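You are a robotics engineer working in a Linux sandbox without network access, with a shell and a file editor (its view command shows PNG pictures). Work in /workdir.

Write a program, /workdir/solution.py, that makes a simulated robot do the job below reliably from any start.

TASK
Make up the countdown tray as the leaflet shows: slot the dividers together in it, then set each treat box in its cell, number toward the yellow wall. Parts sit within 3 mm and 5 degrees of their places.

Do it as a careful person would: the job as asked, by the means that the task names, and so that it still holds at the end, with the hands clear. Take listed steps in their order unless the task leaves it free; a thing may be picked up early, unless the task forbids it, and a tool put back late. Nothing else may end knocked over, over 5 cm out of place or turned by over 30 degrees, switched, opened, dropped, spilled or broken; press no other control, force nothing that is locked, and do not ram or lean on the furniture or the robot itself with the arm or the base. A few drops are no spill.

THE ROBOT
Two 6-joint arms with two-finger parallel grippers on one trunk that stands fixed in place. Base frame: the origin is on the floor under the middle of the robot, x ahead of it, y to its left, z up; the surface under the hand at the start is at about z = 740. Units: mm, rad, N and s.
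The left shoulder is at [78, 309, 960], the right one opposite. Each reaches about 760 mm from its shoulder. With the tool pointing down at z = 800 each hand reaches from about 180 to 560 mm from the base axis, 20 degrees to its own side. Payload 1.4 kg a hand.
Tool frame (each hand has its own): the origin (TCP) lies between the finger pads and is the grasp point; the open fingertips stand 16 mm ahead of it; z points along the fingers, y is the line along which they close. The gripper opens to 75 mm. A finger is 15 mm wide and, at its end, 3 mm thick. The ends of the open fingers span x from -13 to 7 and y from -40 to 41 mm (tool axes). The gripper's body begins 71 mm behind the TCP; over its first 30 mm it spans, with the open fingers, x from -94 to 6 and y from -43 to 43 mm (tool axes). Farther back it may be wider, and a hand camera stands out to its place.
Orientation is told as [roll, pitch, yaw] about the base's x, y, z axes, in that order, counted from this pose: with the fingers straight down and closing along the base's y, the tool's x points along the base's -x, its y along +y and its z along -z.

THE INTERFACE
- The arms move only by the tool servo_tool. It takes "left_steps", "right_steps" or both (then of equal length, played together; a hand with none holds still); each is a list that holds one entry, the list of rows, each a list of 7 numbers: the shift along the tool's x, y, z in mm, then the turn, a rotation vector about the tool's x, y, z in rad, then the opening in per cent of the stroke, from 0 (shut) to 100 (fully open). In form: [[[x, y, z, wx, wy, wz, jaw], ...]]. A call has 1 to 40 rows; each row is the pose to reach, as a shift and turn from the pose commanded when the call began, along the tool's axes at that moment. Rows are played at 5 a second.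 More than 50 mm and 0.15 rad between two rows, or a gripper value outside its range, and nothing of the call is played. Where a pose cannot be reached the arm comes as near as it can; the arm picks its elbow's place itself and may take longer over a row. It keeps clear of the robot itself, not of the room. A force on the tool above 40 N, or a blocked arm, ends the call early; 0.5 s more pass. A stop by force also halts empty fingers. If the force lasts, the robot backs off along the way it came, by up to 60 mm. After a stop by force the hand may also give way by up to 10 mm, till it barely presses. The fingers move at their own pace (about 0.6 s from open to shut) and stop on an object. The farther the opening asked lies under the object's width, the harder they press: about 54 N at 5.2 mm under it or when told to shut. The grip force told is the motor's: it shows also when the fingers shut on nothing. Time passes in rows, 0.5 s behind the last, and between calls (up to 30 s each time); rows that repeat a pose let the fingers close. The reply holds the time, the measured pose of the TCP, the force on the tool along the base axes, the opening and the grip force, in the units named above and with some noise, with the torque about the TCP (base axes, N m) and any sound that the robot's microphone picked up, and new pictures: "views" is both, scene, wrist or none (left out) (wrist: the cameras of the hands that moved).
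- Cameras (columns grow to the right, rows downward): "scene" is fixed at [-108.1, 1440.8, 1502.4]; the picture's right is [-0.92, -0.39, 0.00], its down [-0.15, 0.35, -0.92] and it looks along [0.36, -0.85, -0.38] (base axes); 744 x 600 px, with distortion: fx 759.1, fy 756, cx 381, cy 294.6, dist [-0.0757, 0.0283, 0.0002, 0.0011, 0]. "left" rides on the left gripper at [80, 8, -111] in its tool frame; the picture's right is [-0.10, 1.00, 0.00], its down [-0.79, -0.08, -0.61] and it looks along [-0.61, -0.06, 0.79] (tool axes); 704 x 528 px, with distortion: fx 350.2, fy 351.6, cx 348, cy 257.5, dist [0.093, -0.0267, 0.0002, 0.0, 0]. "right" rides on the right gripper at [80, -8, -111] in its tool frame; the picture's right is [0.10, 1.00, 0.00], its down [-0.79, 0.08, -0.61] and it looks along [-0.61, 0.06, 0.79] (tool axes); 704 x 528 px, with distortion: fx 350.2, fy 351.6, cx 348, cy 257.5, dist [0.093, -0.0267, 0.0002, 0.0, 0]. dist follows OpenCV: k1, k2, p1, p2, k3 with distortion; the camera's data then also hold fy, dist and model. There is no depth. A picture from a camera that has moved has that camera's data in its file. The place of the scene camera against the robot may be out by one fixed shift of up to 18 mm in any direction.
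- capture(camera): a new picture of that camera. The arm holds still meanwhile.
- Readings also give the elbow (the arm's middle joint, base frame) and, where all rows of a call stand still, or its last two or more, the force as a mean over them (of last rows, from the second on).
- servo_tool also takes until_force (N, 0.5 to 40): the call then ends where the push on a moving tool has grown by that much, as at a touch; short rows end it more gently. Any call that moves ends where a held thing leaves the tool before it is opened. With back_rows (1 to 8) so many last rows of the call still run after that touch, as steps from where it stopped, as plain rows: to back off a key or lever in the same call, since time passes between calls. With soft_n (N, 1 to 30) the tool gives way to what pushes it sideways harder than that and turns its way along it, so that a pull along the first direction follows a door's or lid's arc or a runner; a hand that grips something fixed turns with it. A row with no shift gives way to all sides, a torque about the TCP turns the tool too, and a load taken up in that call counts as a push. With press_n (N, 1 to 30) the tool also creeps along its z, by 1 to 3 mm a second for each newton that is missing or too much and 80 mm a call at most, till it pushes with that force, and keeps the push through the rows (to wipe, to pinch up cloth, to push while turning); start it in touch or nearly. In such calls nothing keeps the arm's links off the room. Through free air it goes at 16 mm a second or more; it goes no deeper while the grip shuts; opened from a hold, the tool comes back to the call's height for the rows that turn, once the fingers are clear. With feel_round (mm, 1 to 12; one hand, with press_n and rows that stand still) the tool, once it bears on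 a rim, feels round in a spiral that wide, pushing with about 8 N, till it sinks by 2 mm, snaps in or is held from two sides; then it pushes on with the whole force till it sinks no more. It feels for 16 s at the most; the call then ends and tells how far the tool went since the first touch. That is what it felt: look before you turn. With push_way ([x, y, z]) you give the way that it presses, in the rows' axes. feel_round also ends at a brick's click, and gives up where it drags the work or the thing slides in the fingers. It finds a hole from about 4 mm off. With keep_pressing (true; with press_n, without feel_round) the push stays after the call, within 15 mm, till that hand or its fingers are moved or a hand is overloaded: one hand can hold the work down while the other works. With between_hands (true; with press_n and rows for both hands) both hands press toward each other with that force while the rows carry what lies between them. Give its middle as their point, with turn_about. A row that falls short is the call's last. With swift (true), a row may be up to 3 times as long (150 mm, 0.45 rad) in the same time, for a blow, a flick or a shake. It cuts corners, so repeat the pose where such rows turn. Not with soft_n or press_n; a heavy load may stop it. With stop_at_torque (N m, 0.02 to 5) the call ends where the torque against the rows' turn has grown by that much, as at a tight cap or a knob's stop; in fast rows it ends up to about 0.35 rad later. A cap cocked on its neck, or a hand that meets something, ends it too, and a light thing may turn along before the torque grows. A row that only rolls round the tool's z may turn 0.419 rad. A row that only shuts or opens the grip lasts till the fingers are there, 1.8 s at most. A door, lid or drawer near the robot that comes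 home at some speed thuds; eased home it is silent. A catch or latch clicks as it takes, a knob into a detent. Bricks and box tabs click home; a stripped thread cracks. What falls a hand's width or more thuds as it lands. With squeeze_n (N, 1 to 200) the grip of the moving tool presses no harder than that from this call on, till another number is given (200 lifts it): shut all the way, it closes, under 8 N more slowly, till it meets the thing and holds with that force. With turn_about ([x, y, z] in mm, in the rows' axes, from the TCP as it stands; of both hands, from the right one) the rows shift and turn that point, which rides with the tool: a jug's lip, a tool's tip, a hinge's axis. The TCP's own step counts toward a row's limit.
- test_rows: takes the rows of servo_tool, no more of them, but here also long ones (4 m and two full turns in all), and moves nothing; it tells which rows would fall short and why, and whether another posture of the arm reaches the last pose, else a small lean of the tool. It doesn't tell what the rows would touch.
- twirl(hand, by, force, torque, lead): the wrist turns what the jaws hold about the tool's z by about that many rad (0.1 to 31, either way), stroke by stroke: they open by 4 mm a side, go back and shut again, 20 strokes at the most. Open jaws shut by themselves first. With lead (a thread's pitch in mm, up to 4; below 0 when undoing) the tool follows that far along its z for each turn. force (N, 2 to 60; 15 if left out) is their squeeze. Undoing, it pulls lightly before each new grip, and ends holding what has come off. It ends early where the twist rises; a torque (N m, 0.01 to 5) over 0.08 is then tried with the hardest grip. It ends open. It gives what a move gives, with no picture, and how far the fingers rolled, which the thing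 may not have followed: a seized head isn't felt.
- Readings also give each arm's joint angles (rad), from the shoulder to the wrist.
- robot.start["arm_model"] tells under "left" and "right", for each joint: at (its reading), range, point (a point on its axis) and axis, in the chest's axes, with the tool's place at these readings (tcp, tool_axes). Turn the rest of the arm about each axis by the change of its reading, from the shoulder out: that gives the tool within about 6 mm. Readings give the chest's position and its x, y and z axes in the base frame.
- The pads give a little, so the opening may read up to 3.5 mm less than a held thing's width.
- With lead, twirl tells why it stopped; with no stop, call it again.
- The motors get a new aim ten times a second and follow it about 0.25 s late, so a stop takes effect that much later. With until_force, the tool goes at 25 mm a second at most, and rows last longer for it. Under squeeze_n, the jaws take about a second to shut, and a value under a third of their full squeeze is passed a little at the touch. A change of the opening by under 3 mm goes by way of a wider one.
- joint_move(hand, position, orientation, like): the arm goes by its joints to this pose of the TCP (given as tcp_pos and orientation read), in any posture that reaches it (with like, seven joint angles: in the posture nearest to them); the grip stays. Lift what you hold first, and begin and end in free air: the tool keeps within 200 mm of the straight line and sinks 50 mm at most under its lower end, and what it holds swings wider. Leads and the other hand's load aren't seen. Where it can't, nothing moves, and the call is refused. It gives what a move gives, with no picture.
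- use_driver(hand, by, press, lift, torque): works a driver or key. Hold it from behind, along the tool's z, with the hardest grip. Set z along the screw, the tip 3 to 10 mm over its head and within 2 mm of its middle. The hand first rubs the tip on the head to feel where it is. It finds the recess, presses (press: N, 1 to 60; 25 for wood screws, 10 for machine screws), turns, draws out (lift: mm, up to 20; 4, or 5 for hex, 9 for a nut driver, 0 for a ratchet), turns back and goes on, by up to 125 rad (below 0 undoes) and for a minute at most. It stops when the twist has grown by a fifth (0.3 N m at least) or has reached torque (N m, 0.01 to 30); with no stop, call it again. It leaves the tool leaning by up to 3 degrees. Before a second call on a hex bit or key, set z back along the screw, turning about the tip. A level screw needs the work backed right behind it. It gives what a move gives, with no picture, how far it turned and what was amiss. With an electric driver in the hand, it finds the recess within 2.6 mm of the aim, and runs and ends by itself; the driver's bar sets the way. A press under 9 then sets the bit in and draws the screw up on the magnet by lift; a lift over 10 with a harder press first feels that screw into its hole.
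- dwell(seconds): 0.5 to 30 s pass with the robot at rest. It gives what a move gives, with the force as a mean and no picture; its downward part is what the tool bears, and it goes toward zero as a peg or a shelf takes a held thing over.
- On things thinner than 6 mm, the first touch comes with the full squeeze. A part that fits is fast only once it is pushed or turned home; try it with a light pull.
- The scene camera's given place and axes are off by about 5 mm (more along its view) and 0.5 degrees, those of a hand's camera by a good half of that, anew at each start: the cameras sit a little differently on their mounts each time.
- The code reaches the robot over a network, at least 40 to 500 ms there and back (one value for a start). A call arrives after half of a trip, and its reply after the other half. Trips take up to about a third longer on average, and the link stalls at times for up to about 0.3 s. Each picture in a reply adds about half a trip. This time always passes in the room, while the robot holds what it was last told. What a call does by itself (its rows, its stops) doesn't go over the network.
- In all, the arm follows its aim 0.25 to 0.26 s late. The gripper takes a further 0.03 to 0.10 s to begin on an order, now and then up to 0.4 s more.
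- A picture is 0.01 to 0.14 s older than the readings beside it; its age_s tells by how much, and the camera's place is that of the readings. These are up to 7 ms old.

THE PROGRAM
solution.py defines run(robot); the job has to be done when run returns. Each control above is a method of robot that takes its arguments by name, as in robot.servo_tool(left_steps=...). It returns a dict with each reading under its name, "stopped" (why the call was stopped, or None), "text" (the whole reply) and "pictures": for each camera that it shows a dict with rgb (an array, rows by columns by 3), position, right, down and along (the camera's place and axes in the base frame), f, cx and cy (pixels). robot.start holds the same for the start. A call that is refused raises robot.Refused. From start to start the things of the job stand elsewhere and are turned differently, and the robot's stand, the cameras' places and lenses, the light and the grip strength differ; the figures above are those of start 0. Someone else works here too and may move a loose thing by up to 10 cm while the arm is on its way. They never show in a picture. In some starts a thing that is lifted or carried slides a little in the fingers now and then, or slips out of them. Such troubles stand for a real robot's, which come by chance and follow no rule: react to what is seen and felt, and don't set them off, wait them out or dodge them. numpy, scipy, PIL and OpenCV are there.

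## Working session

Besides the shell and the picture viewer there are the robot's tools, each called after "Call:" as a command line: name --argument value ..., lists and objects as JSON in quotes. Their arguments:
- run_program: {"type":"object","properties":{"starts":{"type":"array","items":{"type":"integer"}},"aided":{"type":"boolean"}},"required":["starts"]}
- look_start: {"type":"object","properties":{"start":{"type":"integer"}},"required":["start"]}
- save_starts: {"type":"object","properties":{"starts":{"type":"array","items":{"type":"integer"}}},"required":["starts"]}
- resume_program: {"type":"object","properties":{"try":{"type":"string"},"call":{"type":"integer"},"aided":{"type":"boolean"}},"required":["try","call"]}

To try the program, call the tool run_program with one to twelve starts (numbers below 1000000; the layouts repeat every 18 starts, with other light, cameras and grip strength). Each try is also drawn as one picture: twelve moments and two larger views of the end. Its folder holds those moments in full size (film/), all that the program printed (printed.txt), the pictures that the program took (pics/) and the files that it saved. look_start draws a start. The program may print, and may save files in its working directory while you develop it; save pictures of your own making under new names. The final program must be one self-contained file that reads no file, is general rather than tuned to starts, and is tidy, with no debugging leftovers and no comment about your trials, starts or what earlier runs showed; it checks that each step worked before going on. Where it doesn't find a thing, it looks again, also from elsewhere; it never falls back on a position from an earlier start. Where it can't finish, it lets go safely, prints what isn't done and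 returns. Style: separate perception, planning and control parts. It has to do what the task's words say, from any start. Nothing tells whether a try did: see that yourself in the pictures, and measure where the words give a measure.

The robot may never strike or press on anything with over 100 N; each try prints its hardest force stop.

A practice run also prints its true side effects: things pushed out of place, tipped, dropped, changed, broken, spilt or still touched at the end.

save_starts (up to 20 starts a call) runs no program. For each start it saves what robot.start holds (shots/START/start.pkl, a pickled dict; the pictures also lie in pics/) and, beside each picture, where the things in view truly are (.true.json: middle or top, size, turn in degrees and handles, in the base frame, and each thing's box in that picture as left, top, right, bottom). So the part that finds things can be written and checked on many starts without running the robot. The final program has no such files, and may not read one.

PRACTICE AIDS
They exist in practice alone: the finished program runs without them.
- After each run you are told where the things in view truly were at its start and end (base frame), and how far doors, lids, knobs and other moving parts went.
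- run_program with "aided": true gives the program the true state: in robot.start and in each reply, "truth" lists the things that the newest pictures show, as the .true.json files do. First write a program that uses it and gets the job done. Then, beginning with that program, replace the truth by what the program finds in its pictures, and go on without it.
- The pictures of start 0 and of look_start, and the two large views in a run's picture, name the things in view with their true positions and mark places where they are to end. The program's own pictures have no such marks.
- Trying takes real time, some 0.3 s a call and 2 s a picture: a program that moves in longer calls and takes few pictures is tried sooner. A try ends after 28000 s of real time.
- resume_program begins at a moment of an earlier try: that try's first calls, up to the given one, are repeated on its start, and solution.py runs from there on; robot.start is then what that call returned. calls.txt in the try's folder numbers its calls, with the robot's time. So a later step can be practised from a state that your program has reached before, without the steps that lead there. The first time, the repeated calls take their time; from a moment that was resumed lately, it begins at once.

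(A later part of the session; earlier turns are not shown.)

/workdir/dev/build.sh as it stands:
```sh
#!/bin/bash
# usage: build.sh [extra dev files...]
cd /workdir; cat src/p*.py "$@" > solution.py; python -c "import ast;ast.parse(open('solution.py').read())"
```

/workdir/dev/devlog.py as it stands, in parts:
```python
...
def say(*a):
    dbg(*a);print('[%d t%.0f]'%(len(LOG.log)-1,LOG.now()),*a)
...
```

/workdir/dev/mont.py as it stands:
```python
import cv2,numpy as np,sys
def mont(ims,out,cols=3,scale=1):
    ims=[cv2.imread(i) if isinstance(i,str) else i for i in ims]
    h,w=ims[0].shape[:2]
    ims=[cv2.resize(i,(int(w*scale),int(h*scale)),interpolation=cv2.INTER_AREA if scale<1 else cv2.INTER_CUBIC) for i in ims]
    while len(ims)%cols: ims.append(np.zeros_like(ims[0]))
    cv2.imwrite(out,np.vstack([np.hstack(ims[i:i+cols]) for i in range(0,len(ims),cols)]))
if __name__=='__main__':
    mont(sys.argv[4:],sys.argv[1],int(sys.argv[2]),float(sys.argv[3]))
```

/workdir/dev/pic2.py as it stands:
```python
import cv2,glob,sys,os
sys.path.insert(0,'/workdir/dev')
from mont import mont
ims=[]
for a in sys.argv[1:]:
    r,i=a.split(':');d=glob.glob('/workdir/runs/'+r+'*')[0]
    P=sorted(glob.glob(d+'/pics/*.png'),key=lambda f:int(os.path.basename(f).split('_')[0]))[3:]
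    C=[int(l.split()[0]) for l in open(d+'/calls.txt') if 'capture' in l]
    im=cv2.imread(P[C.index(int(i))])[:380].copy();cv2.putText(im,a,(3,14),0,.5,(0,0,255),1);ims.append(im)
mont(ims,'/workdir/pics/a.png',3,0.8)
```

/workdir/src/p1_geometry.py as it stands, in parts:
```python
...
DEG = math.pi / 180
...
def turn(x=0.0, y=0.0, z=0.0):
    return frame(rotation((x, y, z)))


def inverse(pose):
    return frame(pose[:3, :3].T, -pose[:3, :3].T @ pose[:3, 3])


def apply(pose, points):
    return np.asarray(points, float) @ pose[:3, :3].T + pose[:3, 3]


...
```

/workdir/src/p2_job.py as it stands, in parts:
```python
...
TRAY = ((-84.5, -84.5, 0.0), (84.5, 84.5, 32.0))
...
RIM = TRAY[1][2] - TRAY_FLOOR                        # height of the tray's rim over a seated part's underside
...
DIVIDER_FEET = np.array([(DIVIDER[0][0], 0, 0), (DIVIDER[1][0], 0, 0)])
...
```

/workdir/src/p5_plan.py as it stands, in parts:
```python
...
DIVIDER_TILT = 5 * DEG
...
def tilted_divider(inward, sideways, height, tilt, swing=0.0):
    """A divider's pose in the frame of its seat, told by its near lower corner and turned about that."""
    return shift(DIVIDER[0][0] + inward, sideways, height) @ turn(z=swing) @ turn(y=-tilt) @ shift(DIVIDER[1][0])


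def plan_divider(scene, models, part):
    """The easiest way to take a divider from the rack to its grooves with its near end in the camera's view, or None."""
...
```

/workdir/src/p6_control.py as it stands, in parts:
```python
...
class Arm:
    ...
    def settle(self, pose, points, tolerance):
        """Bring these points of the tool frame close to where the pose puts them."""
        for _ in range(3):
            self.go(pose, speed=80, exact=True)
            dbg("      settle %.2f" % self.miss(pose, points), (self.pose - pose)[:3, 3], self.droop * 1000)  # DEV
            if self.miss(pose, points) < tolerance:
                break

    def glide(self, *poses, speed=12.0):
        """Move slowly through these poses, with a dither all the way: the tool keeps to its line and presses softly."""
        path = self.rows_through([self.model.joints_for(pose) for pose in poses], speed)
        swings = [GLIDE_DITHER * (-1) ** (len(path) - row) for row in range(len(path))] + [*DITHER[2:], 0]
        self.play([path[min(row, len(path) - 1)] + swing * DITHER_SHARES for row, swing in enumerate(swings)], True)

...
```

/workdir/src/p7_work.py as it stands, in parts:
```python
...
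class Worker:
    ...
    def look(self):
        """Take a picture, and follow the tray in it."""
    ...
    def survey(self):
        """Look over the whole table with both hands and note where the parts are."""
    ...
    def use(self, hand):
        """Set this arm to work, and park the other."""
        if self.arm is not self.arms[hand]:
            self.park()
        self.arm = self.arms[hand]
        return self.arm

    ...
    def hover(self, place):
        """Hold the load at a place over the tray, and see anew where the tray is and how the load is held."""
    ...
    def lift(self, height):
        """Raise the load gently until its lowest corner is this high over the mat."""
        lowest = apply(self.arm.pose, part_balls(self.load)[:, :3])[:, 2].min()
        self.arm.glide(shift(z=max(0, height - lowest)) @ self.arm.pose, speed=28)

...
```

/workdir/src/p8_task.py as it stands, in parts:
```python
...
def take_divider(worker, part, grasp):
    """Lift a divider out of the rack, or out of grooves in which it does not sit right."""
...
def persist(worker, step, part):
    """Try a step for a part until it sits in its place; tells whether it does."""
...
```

Call:
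run_program --starts '[126,127,128,129,130,131]'

```text
start 126: the program ran to its end; ended at 709 s after 265 calls; force stops 0; side effects: none; picture: runs/021_start126/film.png
truly, at the start (base frame, mm): black divider middle [530.0, 170.0, 760.0], turned 0.0 degrees; purple divider middle [530.0, 212.0, 760.0], turned 0.0 degrees; black divider middle [530.0, 254.0, 760.0], turned 0.0 degrees; purple divider middle [530.0, 296.0, 760.0], turned 0.0 degrees; orange treat box middle [456.0, -464.0, 769.0], turned 135.0 degrees; white treat box middle [310.0, 282.0, 769.0], turned 172.0 degrees; green treat box middle [690.0, -373.0, 775.0], turned 120.0 degrees; purple treat box middle [286.0, -257.0, 769.0], turned 57.0 degrees; yellow treat box middle [673.0, 207.0, 775.0], turned 38.0 degrees; red treat box middle [490.0, -177.0, 775.0], turned 28.0 degrees; teal treat box middle [641.0, -465.0, 769.0], turned 117.0 degrees; pink treat box middle [403.0, 379.0, 773.0], turned -62.0 degrees; black treat box middle [293.0, -357.0, 769.0], turned 148.0 degrees; countdown project board middle [565.0, -5.0, 747.0], turned -90.0 degrees; countdown tray middle [530.0, 45.0, 762.0], turned -90.0 degrees
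truly, at the end (base frame, mm): black divider middle [558.0, 43.0, 764.0], turned -90.0 degrees; purple divider middle [531.0, 16.0, 764.0], turned 0.0 degrees; black divider middle [505.0, 43.0, 764.0], turned -90.0 degrees; purple divider middle [531.0, 69.0, 764.0], turned 0.0 degrees; orange treat box middle [585.0, 95.0, 779.0], turned -90.0 degrees; white treat box middle [583.0, 43.0, 779.0], turned -90.0 degrees; green treat box middle [584.0, -11.0, 779.0], turned -90.0 degrees; purple treat box middle [533.0, 96.0, 779.0], turned -90.0 degrees; yellow treat box middle [532.0, 42.0, 779.0], turned -90.0 degrees; red treat box middle [532.0, -10.0, 779.0], turned -90.0 degrees; teal treat box middle [478.0, 96.0, 779.0], turned -91.0 degrees; pink treat box middle [480.0, 43.0, 779.0], turned -90.0 degrees; black treat box middle [478.0, -10.0, 779.0], turned -90.0 degrees
The tray is made up.

start 127: the program ran to its end; ended at 642 s after 261 calls; force stops 0; side effects: none; picture: runs/021_start127/film.png
truly, at the start (base frame, mm): black divider middle [480.0, -30.0, 760.0], turned 0.0 degrees; purple divider middle [480.0, 12.0, 760.0], turned 0.0 degrees; black divider middle [480.0, 54.0, 760.0], turned 0.0 degrees; purple divider middle [480.0, 96.0, 760.0], turned 0.0 degrees; orange treat box middle [299.0, -249.0, 769.0], turned 120.0 degrees; white treat box middle [406.0, 285.0, 769.0], turned 62.0 degrees; green treat box middle [630.0, -237.0, 775.0], turned 11.0 degrees; purple treat box middle [509.0, -681.0, 769.0], turned -111.0 degrees; yellow treat box middle [646.0, 156.0, 775.0], turned -3.0 degrees; red treat box middle [529.0, -321.0, 775.0], turned -104.0 degrees; teal treat box middle [467.0, -479.0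, 775.0], turned 35.0 degrees; pink treat box middle [351.0, 174.0, 773.0], turned 94.0 degrees; black treat box middle [627.0, -367.0, 775.0], turned -35.0 degrees; countdown tray middle [480.0, -155.0, 762.0], turned -90.0 degrees; countdown project board middle [515.0, -205.0, 747.0], turned -90.0 degrees; countdown leaflet middle [787.0, -242.0, 873.0], turned -89.0 degrees
truly, at the end (base frame, mm): black divider middle [508.0, -156.0, 764.0], turned 90.0 degrees; purple divider middle [482.0, -183.0, 764.0], turned 0.0 degrees; black divider middle [455.0, -156.0, 764.0], turned 90.0 degrees; purple divider middle [481.0, -129.0, 764.0], turned 0.0 degrees; orange treat box middle [536.0, -104.0, 779.0], turned -90.0 degrees; white treat box middle [534.0, -156.0, 779.0], turned -90.0 degrees; green treat box middle [535.0, -209.0, 779.0], turned -90.0 degrees; purple treat box middle [482.0, -102.0, 779.0], turned -90.0 degrees; yellow treat box middle [482.0, -157.0, 779.0], turned -90.0 degrees; red treat box middle [482.0, -209.0, 779.0], turned -90.0 degrees; teal treat box middle [430.0, -104.0, 779.0], turned -90.0 degrees; pink treat box middle [429.0, -156.0, 779.0], turned -90.0 degrees; black treat box middle [429.0, -208.0, 779.0], turned -90.0 degrees
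The tray is made up.

start 128: the program ran to its end; ended at 684 s after 252 calls; force stops 0; side effects: none; picture: runs/021_start128/film.png
truly, at the start (base frame, mm): black divider middle [530.0, 120.0, 760.0], turned 0.0 degrees; purple divider middle [530.0, 162.0, 760.0], turned 0.0 degrees; black divider middle [530.0, 204.0, 760.0], turned 0.0 degrees; purple divider middle [530.0, 246.0, 760.0], turned 0.0 degrees; orange treat box middle [578.0, -521.0, 769.0], turned -162.0 degrees; white treat box middle [500.0, 422.0, 769.0], turned 77.0 degrees; green treat box middle [462.0, -233.0, 775.0], turned 153.0 degrees; purple treat box middle [688.0, -425.0, 775.0], turned 76.0 degrees; yellow treat box middle [404.0, 365.0, 772.0], turned 40.0 degrees; red treat box middle [661.0, -244.0, 775.0], turned -32.0 degrees; teal treat box middle [542.0, -148.0, 775.0], turned -57.0 degrees; pink treat box middle [676.0, 370.0, 772.0], turned 84.0 degrees; black treat box middle [461.0, -335.0, 775.0], turned -30.0 degrees
truly, at the end (base frame, mm): purple divider middle [531.0, -32.0, 764.0], turned 0.0 degrees; black divider middle [504.0, -5.0, 764.0], turned -90.0 degrees; orange treat box middle [583.0, 48.0, 779.0], turned -89.0 degrees; white treat box middle [584.0, -5.0, 779.0], turned -90.0 degrees; green treat box middle [584.0, -58.0, 779.0], turned -90.0 degrees; purple treat box middle [530.0, 49.0, 779.0], turned -90.0 degrees; yellow treat box middle [531.0, -4.0, 779.0], turned -90.0 degrees; red treat box middle [531.0, -59.0, 779.0], turned -90.0 degrees; teal treat box middle [477.0, 48.0, 779.0], turned -89.0 degrees; pink treat box middle [478.0, -5.0, 779.0], turned -90.0 degrees; black treat box middle [478.0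, -58.0, 779.0], turned -90.0 degrees
The tray is made up.

start 129: the program ran to its end; ended at 586 s after 240 calls; force stops 0; side effects: none; picture: runs/021_start129/film.png
truly, at the start (base frame, mm): black divider middle [480.0, 70.0, 760.0], turned 0.0 degrees; purple divider middle [480.0, 112.0, 760.0], turned 0.0 degrees; black divider middle [480.0, 154.0, 760.0], turned 0.0 degrees; purple divider middle [480.0, 196.0, 760.0], turned 0.0 degrees; orange treat box middle [473.0, -559.0, 769.0], turned -165.0 degrees; white treat box middle [500.0, 288.0, 775.0], turned -54.0 degrees; green treat box middle [603.0, -315.0, 775.0], turned -45.0 degrees; purple treat box middle [371.0, -252.0, 775.0], turned -115.0 degrees; yellow treat box middle [281.0, 211.0, 769.0], turned 165.0 degrees; red treat box middle [333.0, -460.0, 772.0], turned -47.0 degrees; teal treat box middle [636.0, -555.0, 769.0], turned -85.0 degrees; pink treat box middle [631.0, 166.0, 775.0], turned -7.0 degrees; black treat box middle [644.0, -187.0, 775.0], turned -76.0 degrees; countdown tray middle [480.0, -55.0, 762.0], turned -90.0 degrees; countdown project board middle [515.0, -105.0, 747.0], turned -90.0 degrees
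truly, at the end (base frame, mm): black divider middle [507.0, -56.0, 764.0], turned 90.0 degrees; purple divider middle [481.0, -83.0, 764.0], turned 0.0 degrees; black divider middle [454.0, -56.0, 764.0], turned -90.0 degrees; purple divider middle [481.0, -30.0, 764.0], turned 0.0 degrees; orange treat box middle [534.0, -4.0, 779.0], turned -90.0 degrees; white treat box middle [534.0, -57.0, 779.0], turned -90.0 degrees; green treat box middle [534.0, -110.0, 779.0], turned -91.0 degrees; purple treat box middle [481.0, -3.0, 779.0], turned -90.0 degrees; yellow treat box middle [482.0, -56.0, 779.0], turned -90.0 degrees; red treat box middle [480.0, -110.0, 779.0], turned -90.0 degrees; teal treat box middle [428.0, -3.0, 779.0], turned -90.0 degrees; pink treat box middle [429.0, -58.0, 779.0], turned -90.0 degrees; black treat box middle [427.0, -110.0, 779.0], turned -90.0 degrees
The tray is made up.

start 130: the program ran to its end; ended at 1028 s after 351 calls; force stops 0; side effects: none; picture: runs/021_start130/film.png
truly, at the start (base frame, mm): black divider middle [480.0, 70.0, 760.0], turned 0.0 degrees; purple divider middle [480.0, 112.0, 760.0], turned 0.0 degrees; black divider middle [480.0, 154.0, 760.0], turned 0.0 degrees; purple divider middle [480.0, 196.0, 760.0], turned 0.0 degrees; orange treat box middle [405.0, -586.0, 769.0], turned 38.0 degrees; white treat box middle [435.0, 388.0, 769.0], turned 163.0 degrees; green treat box middle [640.0, -188.0, 775.0], turned -12.0 degrees; purple treat box middle [551.0, -471.0, 775.0], turned -69.0 degrees; yellow treat box middle [250.0, 193.0, 769.0], turned -157.0 degrees; red treat box middle [501.0, -195.0, 775.0], turned -62.0 degrees; teal treat box middle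 [549.0, -353.0, 775.0], turned -43.0 degrees; pink treat box middle [661.0, 284.0, 775.0], turned -170.0 degrees; black treat box middle [299.0, -234.0, 769.0], turned 70.0 degrees; countdown tray middle [480.0, -55.0, 762.0], turned -90.0 degrees; countdown project board middle [515.0, -105.0, 747.0], turned -90.0 degrees
truly, at the end (base frame, mm): black divider middle [509.0, -55.0, 764.0], turned 90.0 degrees; purple divider middle [480.0, 111.0, 760.0], turned 0.0 degrees; black divider middle [486.0, 153.0, 760.0], turned 0.0 degrees; purple divider middle [481.0, 195.0, 760.0], turned 0.0 degrees; orange treat box middle [405.0, -586.0, 769.0], turned 38.0 degrees; white treat box middle [435.0, 388.0, 769.0], turned 163.0 degrees; green treat box middle [640.0, -189.0, 775.0], turned -12.0 degrees; purple treat box middle [551.0, -472.0, 775.0], turned -69.0 degrees; yellow treat box middle [250.0, 193.0, 769.0], turned -157.0 degrees; red treat box middle [501.0, -196.0, 775.0], turned -62.0 degrees; teal treat box middle [549.0, -354.0, 775.0], turned -43.0 degrees; pink treat box middle [662.0, 283.0, 775.0], turned -170.0 degrees; black treat box middle [299.0, -234.0, 769.0], turned 70.0 degrees
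The black divider: it does not enter its grooves.
The black divider: it does not enter its grooves.
The black divider: it does not enter its grooves.
The black divider: it does not enter its grooves.
Not in place: black divider, purple divider, purple divider, green treat box, white treat box, orange treat box, red treat box, yellow treat box, purple treat box, black treat box, pink treat box, teal treat box.

start 131: the program ran to its end; ended at 716 s after 258 calls; force stops 0; side effects: none; picture: runs/021_start131/film.png
truly, at the start (base frame, mm): black divider middle [530.0, 270.0, 760.0], turned 0.0 degrees; purple divider middle [530.0, 312.0, 760.0], turned 0.0 degrees; black divider middle [530.0, 354.0, 760.0], turned 0.0 degrees; purple divider middle [530.0, 396.0, 760.0], turned 0.0 degrees; orange treat box middle [540.0, -62.0, 775.0], turned -10.0 degrees; white treat box middle [532.0, 553.0, 769.0], turned -116.0 degrees; green treat box middle [441.0, -357.0, 769.0], turned -136.0 degrees; purple treat box middle [563.0, -171.0, 775.0], turned 7.0 degrees; yellow treat box middle [447.0, 508.0, 773.0], turned -137.0 degrees; red treat box middle [477.0, 15.0, 775.0], turned -6.0 degrees; teal treat box middle [709.0, -214.0, 775.0], turned -56.0 degrees; pink treat box middle [666.0, 206.0, 775.0], turned -80.0 degrees; black treat box middle [638.0, 5.0, 775.0], turned 75.0 degrees; countdown project board middle [565.0, 95.0, 747.0], turned -90.0 degrees; countdown tray middle [530.0, 145.0, 762.0], turned -90.0 degrees
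truly, at the end (base frame, mm): black divider middle [557.0, 145.0, 764.0], turned -90.0 degrees; purple divider middle [530.0, 119.0, 764.0], turned 0.0 degrees; black divider middle [504.0, 145.0, 764.0], turned -90.0 degrees; purple divider middle [530.0, 172.0, 764.0], turned 0.0 degrees; orange treat box middle [583.0, 199.0, 779.0], turned -90.0 degrees; white treat box middle [582.0, 146.0, 779.0], turned -90.0 degrees; green treat box middle [582.0, 93.0, 779.0], turned -90.0 degrees; purple treat box middle [529.0, 199.0, 779.0], turned -90.0 degrees; yellow treat box middle [529.0, 145.0, 779.0], turned -90.0 degrees; red treat box middle [530.0, 94.0, 779.0], turned -90.0 degrees; teal treat box middle [477.0, 199.0, 779.0], turned -90.0 degrees; pink treat box middle [477.0, 145.0, 779.0], turned -90.0 degrees; black treat box middle [477.0, 92.0, 779.0], turned -90.0 degrees
The tray is made up.
```

View /workdir/runs/021_start130/film.png

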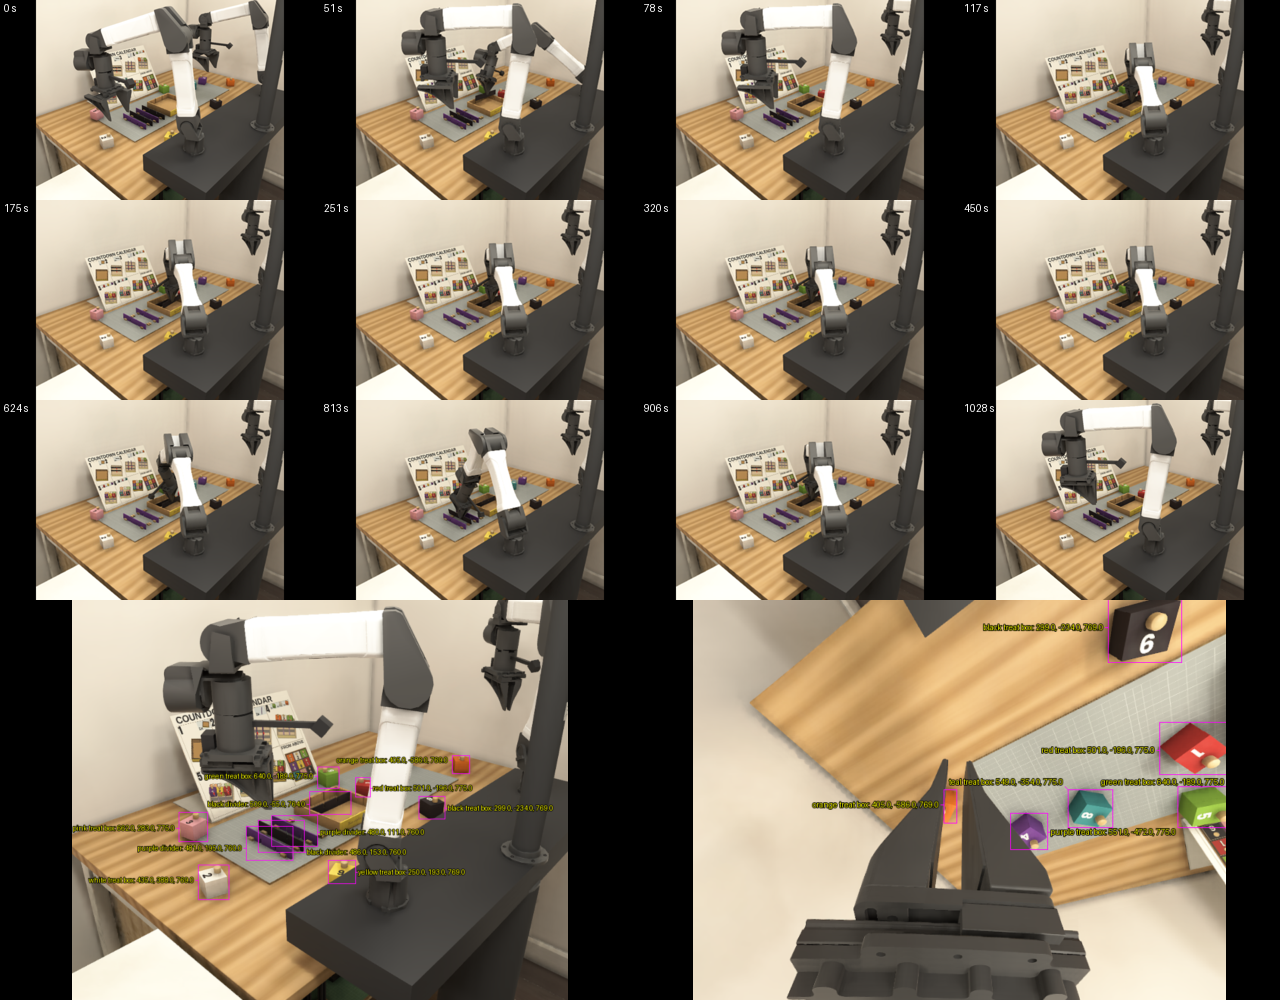

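```bash
cd /workdir; grep capture runs/021_start130/calls.txt | awk '{printf $1" "}'; ls runs/021_start130; bash dev/build.sh dev/devlog.py
```

```text
3 5 7 9 12 14 16 18 20 23 26 35 38 41 44 53 63 65 74 84 97 107 110 113 114 122 131 133 142 152 165 175 178 181 182 190 201 203 204 213 222 234 242 252 260 268 276 281 285 288 297 308 310 319 328 341 calls.txt
film
film.png
pics
printed.txt
solution.py
```

```bash
cd /workdir; cat > dev/short.py <<'E'


# ---- DEV ONLY: two dividers
ATTEMPTS_ALIKE = 1
def make_up_tray(worker):
    worker.survey()
    all(persist(worker, place_divider, part) for part in worker.scene.dividers[:2])
E
bash dev/build.sh dev/short.py dev/devlog.py; python dev/pic2.py 021_start130:44 021_start130:53 021_start130:65 021_start130:114 021_start130:182 021_start130:288
```

```text
(no output)
```

Call:
run_program --starts '[130]' --aided true

```text
start 130: the program ran to its end; ended at 213 s after 83 calls; force stops 0; side effects: none; picture: runs/022_start130/film.png
truly, at the start (base frame, mm): black divider middle [480.0, 70.0, 760.0], turned 0.0 degrees; purple divider middle [480.0, 112.0, 760.0], turned 0.0 degrees; black divider middle [480.0, 154.0, 760.0], turned 0.0 degrees; purple divider middle [480.0, 196.0, 760.0], turned 0.0 degrees; orange treat box middle [405.0, -586.0, 769.0], turned 38.0 degrees; white treat box middle [435.0, 388.0, 769.0], turned 163.0 degrees; green treat box middle [640.0, -188.0, 775.0], turned -12.0 degrees; purple treat box middle [551.0, -471.0, 775.0], turned -69.0 degrees; yellow treat box middle [250.0, 193.0, 769.0], turned -157.0 degrees; red treat box middle [501.0, -195.0, 775.0], turned -62.0 degrees; teal treat box middle [549.0, -353.0, 775.0], turned -43.0 degrees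; pink treat box middle [661.0, 284.0, 775.0], turned -170.0 degrees; black treat box middle [299.0, -234.0, 769.0], turned 70.0 degrees; countdown tray middle [480.0, -55.0, 762.0], turned -90.0 degrees; countdown project board middle [515.0, -105.0, 747.0], turned -90.0 degrees
truly, at the end (base frame, mm): black divider middle [508.0, -55.0, 764.0], turned 90.0 degrees; purple divider middle [480.0, 112.0, 760.0], turned 0.0 degrees; black divider middle [455.0, -56.0, 764.0], turned -90.0 degrees; purple divider middle [480.0, 196.0, 760.0], turned 0.0 degrees; orange treat box middle [405.0, -586.0, 769.0], turned 38.0 degrees; white treat box middle [435.0, 388.0, 769.0], turned 163.0 degrees; green treat box middle [640.0, -188.0, 775.0], turned -12.0 degrees; purple treat box middle [551.0, -471.0, 775.0], turned -69.0 degrees; yellow treat box middle [250.0, 193.0, 769.0], turned -157.0 degrees; red treat box middle [501.0, -195.0, 775.0], turned -62.0 degrees; teal treat box middle [549.0, -353.0, 775.0], turned -43.0 degrees; pink treat box middle [661.0, 284.0, 775.0], turned -170.0 degrees; black treat box middle [299.0, -234.0, 769.0], turned 70.0 degrees
[18 t23] black divider
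[38 t81]    divider 148 151 [-80.5   -0.02   0.6   80.5   -0.03   0.6 ]
[38 t81] black divider
[56 t134]    missed
[67 t167]    missed
[68 t170] SEEK TRAY
[82 t207]    divider 164 164 [-80.58   0.12   1.41  80.41   0.34   0.59]
Not in place: purple divider, purple divider, green treat box, white treat box, orange treat box, red treat box, yellow treat box, purple treat box, black treat box, pink treat box, teal treat box.
real 317 cpu 19 calls 84 pics 21
```

View /workdir/pics/a.png

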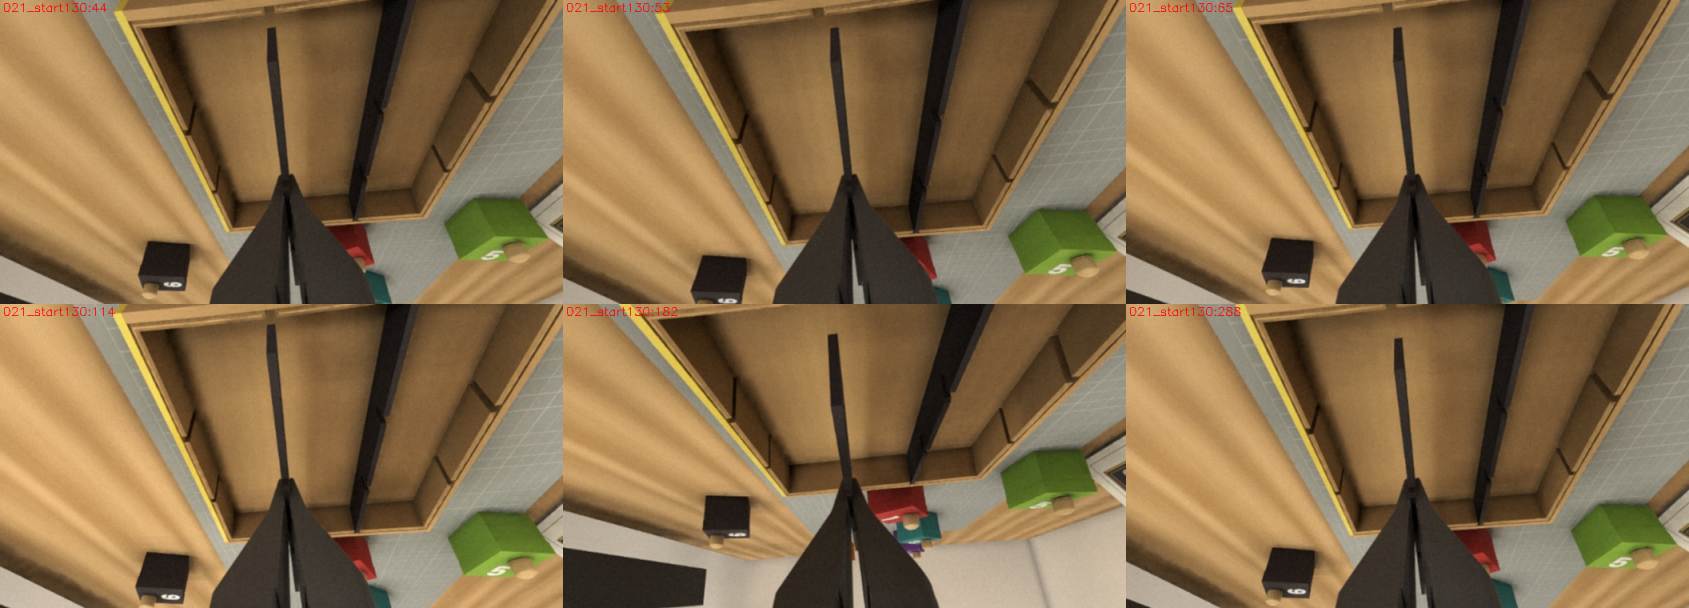

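```bash
cd /workdir; cut -c1-130 runs/022_start130/debug.txt | sed -n '/38 black divider/,$p'; grep -n "mount\|plan" runs/022_start130/debug.txt | head
```

```text
  38 black divider
  38   plan left 1.1 pitch 12
  41    look True 690 tray 181 184 [-0.18 -0.27] 0.10
  41    rack 109 121 [  0.25 209.13  -0.03]
  42       approach [0.56 0.67 0.63]
  43    gap 2.2
  44    look True 559 tray 149 155 [-0.31 -0.34] 0.14
  44    rack 48 52 [  0.32 209.33  -0.  ]
  44    gripped [-1.05  0.3  -0.5  -0.07  0.01 -0.  ]
  48    look True 307 tray 258 278 [ 0.11 -0.52] 0.15
  48    held [-0.02 -0.01 -0.06  0.01 -0.14 -0.01]
  49       settle 1.70 [-1.12  0.98 -0.74] [ 0.44 -0.2   0.13 -0.77 -0.48  0.11]
  50       settle 0.94 [ 0.2  -0.66  1.92] [ 0.2  -0.28  1.81 -2.15 -0.91 -0.42]
  51       settle 1.75 [-1.35 -0.41 -1.51] [-0.34 -0.13  0.35 -1.14 -1.08 -0.34]
  51       feet [-79.64  -1.17  30.6   80.77  -1.63  44.37]
  52       feet [-78.57   1.76  22.4   81.76   1.52  37.02]
  52      near 0
  53       feet [-80.65   1.09  20.12  79.81   0.59  33.3 ]
  53      far 0.0
  54       feet [-79.3    1.58  21.35  81.58   1.36  27.69]
  54      far 1.2
  55       feet [-78.34   2.54  20.82  82.52   2.12  27.5 ]
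  55      far 2.2
  56       feet [-78.52   2.93  20.92  82.34   2.51  27.61]
  56    missed
  59    look True 339 tray 254 277 [-0.   -0.25] 0.15
  59    held [-0.03 -0.01  0.01  0.01 -0.31 -0.  ]
  60       settle 1.72 [-0.51  1.01 -3.97] [-0.45 -0.11 -2.78  1.5  -1.61 -0.51]
  61       settle 0.16 [0.1  0.04 0.23] [-0.26 -1.02 -0.83 -0.21 -1.16 -0.66]
  61       feet [-80.06  -0.12  32.27  80.34   0.15  46.21]
  62       feet [-80.42   0.57  19.24  80.     0.31  32.93]
  62      near 0
  63       feet [-79.61   0.86  19.46  80.84   0.29  32.83]
  63      near 2
  64       feet [-82.66  -0.82  17.23  77.83  -0.78  30.09]
  64      far 0.0
  65       feet [-82.1   -0.42  22.23  78.81   0.03  27.41]
  65      far 1.2
  66       feet [-80.63   0.97  22.93  80.29   1.67  27.94]
  66      far 2.2
  67       feet [-79.55   2.53  22.08  81.35   2.51  27.83]
  67    missed
  68 SEEK TRAY
  70    look True 1110 tray 389 400 [0.7  0.15] -0.27
  72    look True 309 tray 256 279 [0.71 0.17] -0.28
  72    held [-0.02 -0.01 -0.08  0.01 -0.52 -0.01]
  73       settle 0.33 [ 0.29 -0.12 -0.29] [ 0.08 -1.13  0.71 -1.27 -0.9  -0.4 ]
  73       feet [-79.89   0.22  31.72  80.5    0.29  45.71]
  74       feet [-79.06   0.47  21.72  81.28   0.71  36.36]
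  74      near 0
  75       feet [-82.14  -0.39  20.2   78.37  -0.69  32.76]
  75      far 0.0
  76       feet [-80.62  -0.64  22.12  80.3   -0.84  27.14]
  76      far 1.2
  77       feet [-82.06  -0.09  13.94  78.89   0.06  17.85]
  78       feet [-80.92  -0.45   0.54  80.08  -0.23   0.35]
  82    look True 302 tray 132 150 [ 1.32 -0.08] -0.21
  82    divider 164 164 [-80.58   0.12   1.41  80.41   0.34   0.59]
1:   3 mount 58
2:   3 mount 62
6:  12 mount 44
7:  12 mount 60
21:  18   plan right 1.7 pitch 20
46:  38   plan left 1.1 pitch 12
```

```bash
cd /workdir; cat > dev/peck.py <<'E'


# ---- DEV ONLY: capture window of the far end
def make_up_tray(worker):
    worker.survey()
    persist(worker, place_divider, worker.scene.dividers[0])
    part=worker.scene.dividers[1]
    move = plan_divider(worker.scene, worker.models, part)
    place = part.place @ turn(z=move.flip)
    arm=worker.use(move.hand)
    take_divider(worker, part, move.grasp)
    tool_at=lambda *w: worker.scene.tray@place@tilted_divider(*w)@inverse(part.held)
    feet=lambda: apply(inverse(worker.scene.tray@place) @ arm.pose @ part.held, DIVIDER_FEET).ravel()
    for inward in (-1.3,-3,-1.3,-3):
        worker.hover(place @ tilted_divider(0.5, 0, RIM + 10, DIVIDER_TILT))
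        arm.settle(tool_at(0.5, 0, RIM + 4, DIVIDER_TILT), apply(part.held, DIVIDER_FEET), 0.9)
        arm.glide(tool_at(0.5, 0, RIM - 8, DIVIDER_TILT));say('near',inward,feet())
        if feet()[2]<RIM-4:
            arm.glide(tool_at(inward, 0, RIM - 8, .9*DIVIDER_TILT),speed=5);a=feet();worker.look();say('  in',a,feet())
            for swing in (0,-1,-.5,0,.5,1):
                arm.glide(tool_at(inward, 0, RIM - 8, 4.3*DEG,swing*DEG),speed=10);b=feet()
                arm.glide(tool_at(inward, 0, RIM - 10, 1.7*DEG,swing*DEG),speed=10);a=feet();worker.look()
                say('  %4.1f'%swing,'IN ' if a[5]<RIM-2.5 else '   ',b[[1,3,4,5]],a,'seen',feet()[[0,1,4,5]])
                arm.glide(tool_at(inward, 0, RIM - 8, 4.3*DEG,swing*DEG),speed=10)
        worker.lift(TRAY[1][2] + 6)
E
bash dev/build.sh dev/peck.py dev/devlog.py
```

```text
(no output)
```

Call:
run_program --starts '[130]' --aided true

```text
start 130: the program ran to its end; ended at 443 s after 201 calls; force stops 0; side effects: none; picture: runs/023_start130/film.png
truly, at the start (base frame, mm): black divider middle [480.0, 70.0, 760.0], turned 0.0 degrees; purple divider middle [480.0, 112.0, 760.0], turned 0.0 degrees; black divider middle [480.0, 154.0, 760.0], turned 0.0 degrees; purple divider middle [480.0, 196.0, 760.0], turned 0.0 degrees; orange treat box middle [405.0, -586.0, 769.0], turned 38.0 degrees; white treat box middle [435.0, 388.0, 769.0], turned 163.0 degrees; green treat box middle [640.0, -188.0, 775.0], turned -12.0 degrees; purple treat box middle [551.0, -471.0, 775.0], turned -69.0 degrees; yellow treat box middle [250.0, 193.0, 769.0], turned -157.0 degrees; red treat box middle [501.0, -195.0, 775.0], turned -62.0 degrees; teal treat box middle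 [549.0, -353.0, 775.0], turned -43.0 degrees; pink treat box middle [661.0, 284.0, 775.0], turned -170.0 degrees; black treat box middle [299.0, -234.0, 769.0], turned 70.0 degrees; countdown tray middle [480.0, -55.0, 762.0], turned -90.0 degrees; countdown project board middle [515.0, -105.0, 747.0], turned -90.0 degrees
truly, at the end (base frame, mm): black divider middle [516.0, -53.0, 764.0], turned 84.0 degrees; purple divider middle [480.0, 112.0, 760.0], turned 0.0 degrees; black divider middle [482.0, 153.0, 760.0], turned 0.0 degrees; purple divider middle [480.0, 196.0, 760.0], turned 0.0 degrees; orange treat box middle [405.0, -586.0, 769.0], turned 38.0 degrees; white treat box middle [435.0, 388.0, 769.0], turned 163.0 degrees; green treat box middle [640.0, -188.0, 775.0], turned -12.0 degrees; purple treat box middle [551.0, -471.0, 775.0], turned -69.0 degrees; yellow treat box middle [250.0, 193.0, 769.0], turned -157.0 degrees; red treat box middle [501.0, -195.0, 775.0], turned -62.0 degrees; teal treat box middle [549.0, -353.0, 775.0], turned -43.0 degrees; pink treat box middle [661.0, 284.0, 775.0], turned -170.0 degrees; black treat box middle [299.0, -234.0, 769.0], turned 70.0 degrees
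   27.79] seen [-80.7    0.54   1.83  28.15]
[102 t218]    0.5     [-0.75 77.55  0.65 33.19] [-83.28   0.29  22.25  77.6    2.05  27.99] seen [-80.45   0.54   3.38  28.38]
[106 t226]    1.0     [-1.1  78.41  0.88 32.49] [-82.55   0.1   21.22  78.29   3.09  27.74] seen [-80.82   0.47   4.67  27.89]
[111 t238] near -1.3 [-80.07   0.14  20.16  80.31  -0.16  34.17]
[113 t241]   in [-80.67   0.39  19.18  79.76   0.38  32.71] [-77.41   1.32  18.95  83.01   1.09  32.62]
[116 t246]    0.0     [ 1.1  79.71  1.01 33.45] [-79.71   2.58  21.02  81.13   2.22  28.25] seen [-77.48   3.5    3.39  28.74]
[120 t254]   -1.0     [-0.32 79.98 -3.29 30.87] [-79.88   2.5   21.12  80.95   0.2   28.04] seen [-77.65   4.33   2.31  28.81]
[125 t262]   -0.5 IN  [-0.76 78.46 -2.25 30.73] [-82.68   0.53  17.89  78.24  -0.32  22.92] seen [-79.8    0.55   0.01  22.89]
[129 t270]    0.0     [-0.45 78.49 -0.06 31.75] [-80.51  -0.01  21.67  80.36  -0.26  28.09] seen [-78.68   0.46   1.25  28.2 ]
[133 t278]    0.5     [-0.99 78.47  0.48 32.6 ] [-82.26  -0.29  21.8   78.62   1.35  27.93] seen [-80.47   0.51   3.08  28.2 ]
[137 t286]    1.0     [-0.53 78.35  2.7  32.47] [-82.22  -0.5   22.03  78.65   2.82  27.61] seen [-80.83   0.44   4.48  27.85]
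[142 t298] near -3 [-79.4   -0.25  19.36  81.    -0.26  33.25]
[144 t301]   in [-83.58  -0.62  20.21  76.91  -0.35  33.01] [-80.09   0.54  20.13  80.37   0.91  33.3 ]
[147 t306]    0.0     [-0.72 77.2  -0.37 30.74] [-82.2   -0.84  21.08  78.69  -0.54  27.16] seen [-80.89   0.49   1.58  28.06]
[151 t314]   -1.0     [-0.55 76.95 -3.1  31.59] [-82.57  -0.34  21.87  78.3   -3.21  27.72] seen [-80.91   0.54  -1.38  28.03]
[155 t322]   -0.5 IN  [-0.73 76.75 -2.04 31.24] [-83.15  -0.29  16.98  77.75  -1.8   22.34] seen [-80.64   0.48  -0.56  22.17]
[159 t330]    0.0     [-0.34 76.76 -0.16 32.54] [-82.49  -0.14  21.95  78.4   -0.18  28.  ] seen [-80.88   0.5    2.14  28.06]
[163 t338]    0.5     [-0.81 78.29  0.55 33.68] [-83.46   0.33  21.94  77.42   2.3   27.73] seen [-80.9    0.56   3.29  27.97]
[168 t347]    1.0     [-0.97 77.26  1.69 29.49] [-83.72   0.14  21.43  77.1    3.86  28.13] seen [-80.82   0.44   4.5   27.9 ]
[182 t391]    missed rack
[190 t417]    missed rack
[198 t437]    in rack [ 1.47 -0.21  0.69]
Not in place: black divider, purple divider, purple divider, green treat box, white treat box, orange treat box, red treat box, yellow treat box, purple treat box, black treat box, pink treat box, teal treat box.
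real 860 cpu 23 calls 202 pics 51
```

```bash
cd /workdir; cut -c1-150 runs/023_start130/debug.txt | sed -n '/ 48 \| 4[5-9] /,$p' | grep -v settle | sed -n 1,75p
```

```text
  43    rack 46 47 [  0.33 209.23  -0.  ]
  43    gripped [ 0.88  0.28  1.68 -0.05 -0.03 -0.07]
  46    look True 294 tray 287 296 [ 0.12 -0.35] 0.04
  46    held [-0.   -0.01 -0.38  0.01 -0.13 -0.03]
  50 near -1.3 [-79.98   0.56  21.87  80.36   1.48  36.31]
  52    look True 252 tray 276 292 [ 0.06 -0.18] 0.02
  52   in [-80.35   0.59  21.22  80.06   0.37  34.92] [-77.46   1.65  21.33  82.93   1.51  35.37]
  55    look True 243 tray 272 288 [ 0.06 -0.2 ] -0.01
  55    0.0     [ 1.43 80.27  1.52 31.64] [-79.     1.28  21.7   81.85   1.28  28.51] seen [-77.78   2.9    3.36  28.75]
  59    look True 254 tray 282 292 [0.33 0.17] -0.16
  59   -1.0     [-0.71 78.12 -3.13 30.27] [-81.63   0.1   21.37  79.25  -1.95  27.24] seen [-79.13   0.62  -0.85  27.86]
  63    look True 205 tray 277 301 [0.66 0.09] -0.25
  63   -0.5 IN  [-0.31 78.65 -1.91 32.  ] [-81.93  -0.52  15.05  78.99  -1.78  20.04] seen [-80.18   0.28  -0.6   19.74]
  67    look True 259 tray 285 300 [1.53 0.27] -0.71
  67    0.0     [-0.66 78.62 -0.64 31.37] [-81.19   0.22  21.95  79.68   0.6   28.25] seen [-79.75   0.54   2.68  28.52]
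  71    look True 257 tray 270 297 [2.26 0.34] -1.02
  71    0.5     [-0.88 80.2   0.34 30.44] [-80.64  -0.18  21.62  80.22   1.54  28.14] seen [-79.11   0.47   3.48  28.6 ]
  75    look True 268 tray 275 298 [2.89 0.34] -1.30
  75    1.0     [-0.78 79.2   2.45 34.67] [-81.16   0.24  22.06  79.69   3.51  28.17] seen [-79.27   0.55   4.94  28.42]
  78    look True 292 tray 282 293 [2.91 0.37] -1.33
  78    held [ 0.   -0.01 -0.36  0.01 -0.37 -0.02]
  81 near -3 [-80.9   -1.29  18.72  79.5   -0.9   32.61]
  83    look True 233 tray 285 302 [2.98 0.56] -1.35
  83   in [-83.52  -0.97  16.94  76.96  -0.7   29.91] [-80.21  -0.12  16.86  80.25   0.12  30.08]
  86    look True 236 tray 284 305 [3.29 0.62] -1.43
  86    0.0 IN  [-0.47 77.99 -0.43 30.85] [-83.13  -0.3   15.32  77.78  -0.37  20.5 ] seen [-80.71   0.04   0.3   20.61]
  90    look True 246 tray 271 300 [3.92 0.77] -1.74
  90   -1.0     [-0.29 77.42 -3.38 32.23] [-83.19   0.07  21.23  77.7   -2.3   26.89] seen [-80.88   0.54  -0.66  27.68]
  94    look True 259 tray 295 303 [3.8 1.4] -2.26
  94   -0.5     [-0.79 76.87 -2.41 30.83] [-83.2   -0.72  21.77  77.69  -2.    27.44] seen [-80.87   0.53   1.17  27.97]
  98    look True 256 tray 293 298 [4.49 1.61] -2.58
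  98    0.0     [-0.87 76.96 -0.36 30.2 ] [-82.41   0.17  21.71  78.48   0.2   27.79] seen [-80.7    0.54   1.83  28.15]
 102    look True 270 tray 287 301 [5.13 1.85] -2.93
 102    0.5     [-0.75 77.55  0.65 33.19] [-83.28   0.29  22.25  77.6    2.05  27.99] seen [-80.45   0.54   3.38  28.38]
 106    look True 278 tray 298 302 [5.59 1.79] -3.17
 106    1.0     [-1.1  78.41  0.88 32.49] [-82.55   0.1   21.22  78.29   3.09  27.74] seen [-80.82   0.47   4.67  27.89]
 109    look True 320 tray 298 301 [5.93 2.31] -3.42
 109    held [-0.02 -0.01 -0.32  0.01 -0.52 -0.02]
 111 near -1.3 [-80.07   0.14  20.16  80.31  -0.16  34.17]
 113    look True 263 tray 284 290 [5.88 2.61] -3.40
 113   in [-80.67   0.39  19.18  79.76   0.38  32.71] [-77.41   1.32  18.95  83.01   1.09  32.62]
 116    look True 275 tray 279 290 [5.98 2.45] -3.46
 116    0.0     [ 1.1  79.71  1.01 33.45] [-79.71   2.58  21.02  81.13   2.22  28.25] seen [-77.48   3.5    3.39  28.74]
 120    look True 273 tray 283 290 [5.91 2.74] -3.49
 120   -1.0     [-0.32 79.98 -3.29 30.87] [-79.88   2.5   21.12  80.95   0.2   28.04] seen [-77.65   4.33   2.31  28.81]
 125    look True 240 tray 282 297 [6.19 2.71] -3.62
 125   -0.5 IN  [-0.76 78.46 -2.25 30.73] [-82.68   0.53  17.89  78.24  -0.32  22.92] seen [-79.8    0.55   0.01  22.89]
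 129    look True 268 tray 283 292 [6.61 2.69] -3.92
 129    0.0     [-0.45 78.49 -0.06 31.75] [-80.51  -0.01  21.67  80.36  -0.26  28.09] seen [-78.68   0.46   1.25  28.2 ]
 133    look True 272 tray 292 300 [6.98 2.7 ] -4.13
 133    0.5     [-0.99 78.47  0.48 32.6 ] [-82.26  -0.29  21.8   78.62   1.35  27.93] seen [-80.47   0.51   3.08  28.2 ]
 137    look True 280 tray 293 301 [7.31 2.65] -4.25
 137    1.0     [-0.53 78.35  2.7  32.47] [-82.22  -0.5   22.03  78.65   2.82  27.61] seen [-80.83   0.44   4.48  27.85]
 140    look True 294 tray 300 309 [7.64 2.7 ] -4.38
 140    held [ 0.04 -0.01 -0.36  0.01 -0.69 -0.02]
 142 near -3 [-79.4   -0.25  19.36  81.    -0.26  33.25]
 144    look True 265 tray 283 297 [7.58 3.15] -4.44
 144   in [-83.58  -0.62  20.21  76.91  -0.35  33.01] [-80.09   0.54  20.13  80.37   0.91  33.3 ]
 147    look True 266 tray 290 298 [7.88 2.9 ] -4.53
 147    0.0     [-0.72 77.2  -0.37 30.74] [-82.2   -0.84  21.08  78.69  -0.54  27.16] seen [-80.89   0.49   1.58  28.06]
 151    look True 269 tray 284 298 [8.2 2.9] -4.70
 151   -1.0     [-0.55 76.95 -3.1  31.59] [-82.57  -0.34  21.87  78.3   -3.21  27.72] seen [-80.91   0.54  -1.38  28.03]
 155    look True 239 tray 277 299 [8.47 3.35] -4.83
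 155   -0.5 IN  [-0.73 76.75 -2.04 31.24] [-83.15  -0.29  16.98  77.75  -1.8   22.34] seen [-80.64   0.48  -0.56  22.17]
 159    look True 279 tray 286 300 [8.88 3.65] -5.23
 159    0.0     [-0.34 76.76 -0.16 32.54] [-82.49  -0.14  21.95  78.4   -0.18  28.  ] seen [-80.88   0.5    2.14  28.06]
 163    look True 298 tray 278 300 [9.5  3.87] -5.50
 163    0.5     [-0.81 78.29  0.55 33.68] [-83.46   0.33  21.94  77.42   2.3   27.73] seen [-80.9    0.56   3.29  27.97]
 168    look True 295 tray 283 301 [9.8  4.02] -5.65
 168    1.0     [-0.97 77.26  1.69 29.49] [-83.72   0.14  21.43  77.1    3.86  28.13] seen [-80.82   0.44   4.5   27.9 ]
 174    look True 642 tray 165 182 [9.24 4.59] -5.81
 174    held [ 0.03 -0.01 -0.4  -0.   -0.82 -0.01]
 177       feet [-81.5    0.47  11.33  78.96   0.57  24.51]
 178       feet [-79.33  -0.46   6.48  81.04  -0.92  20.71]
 178      near 0
```

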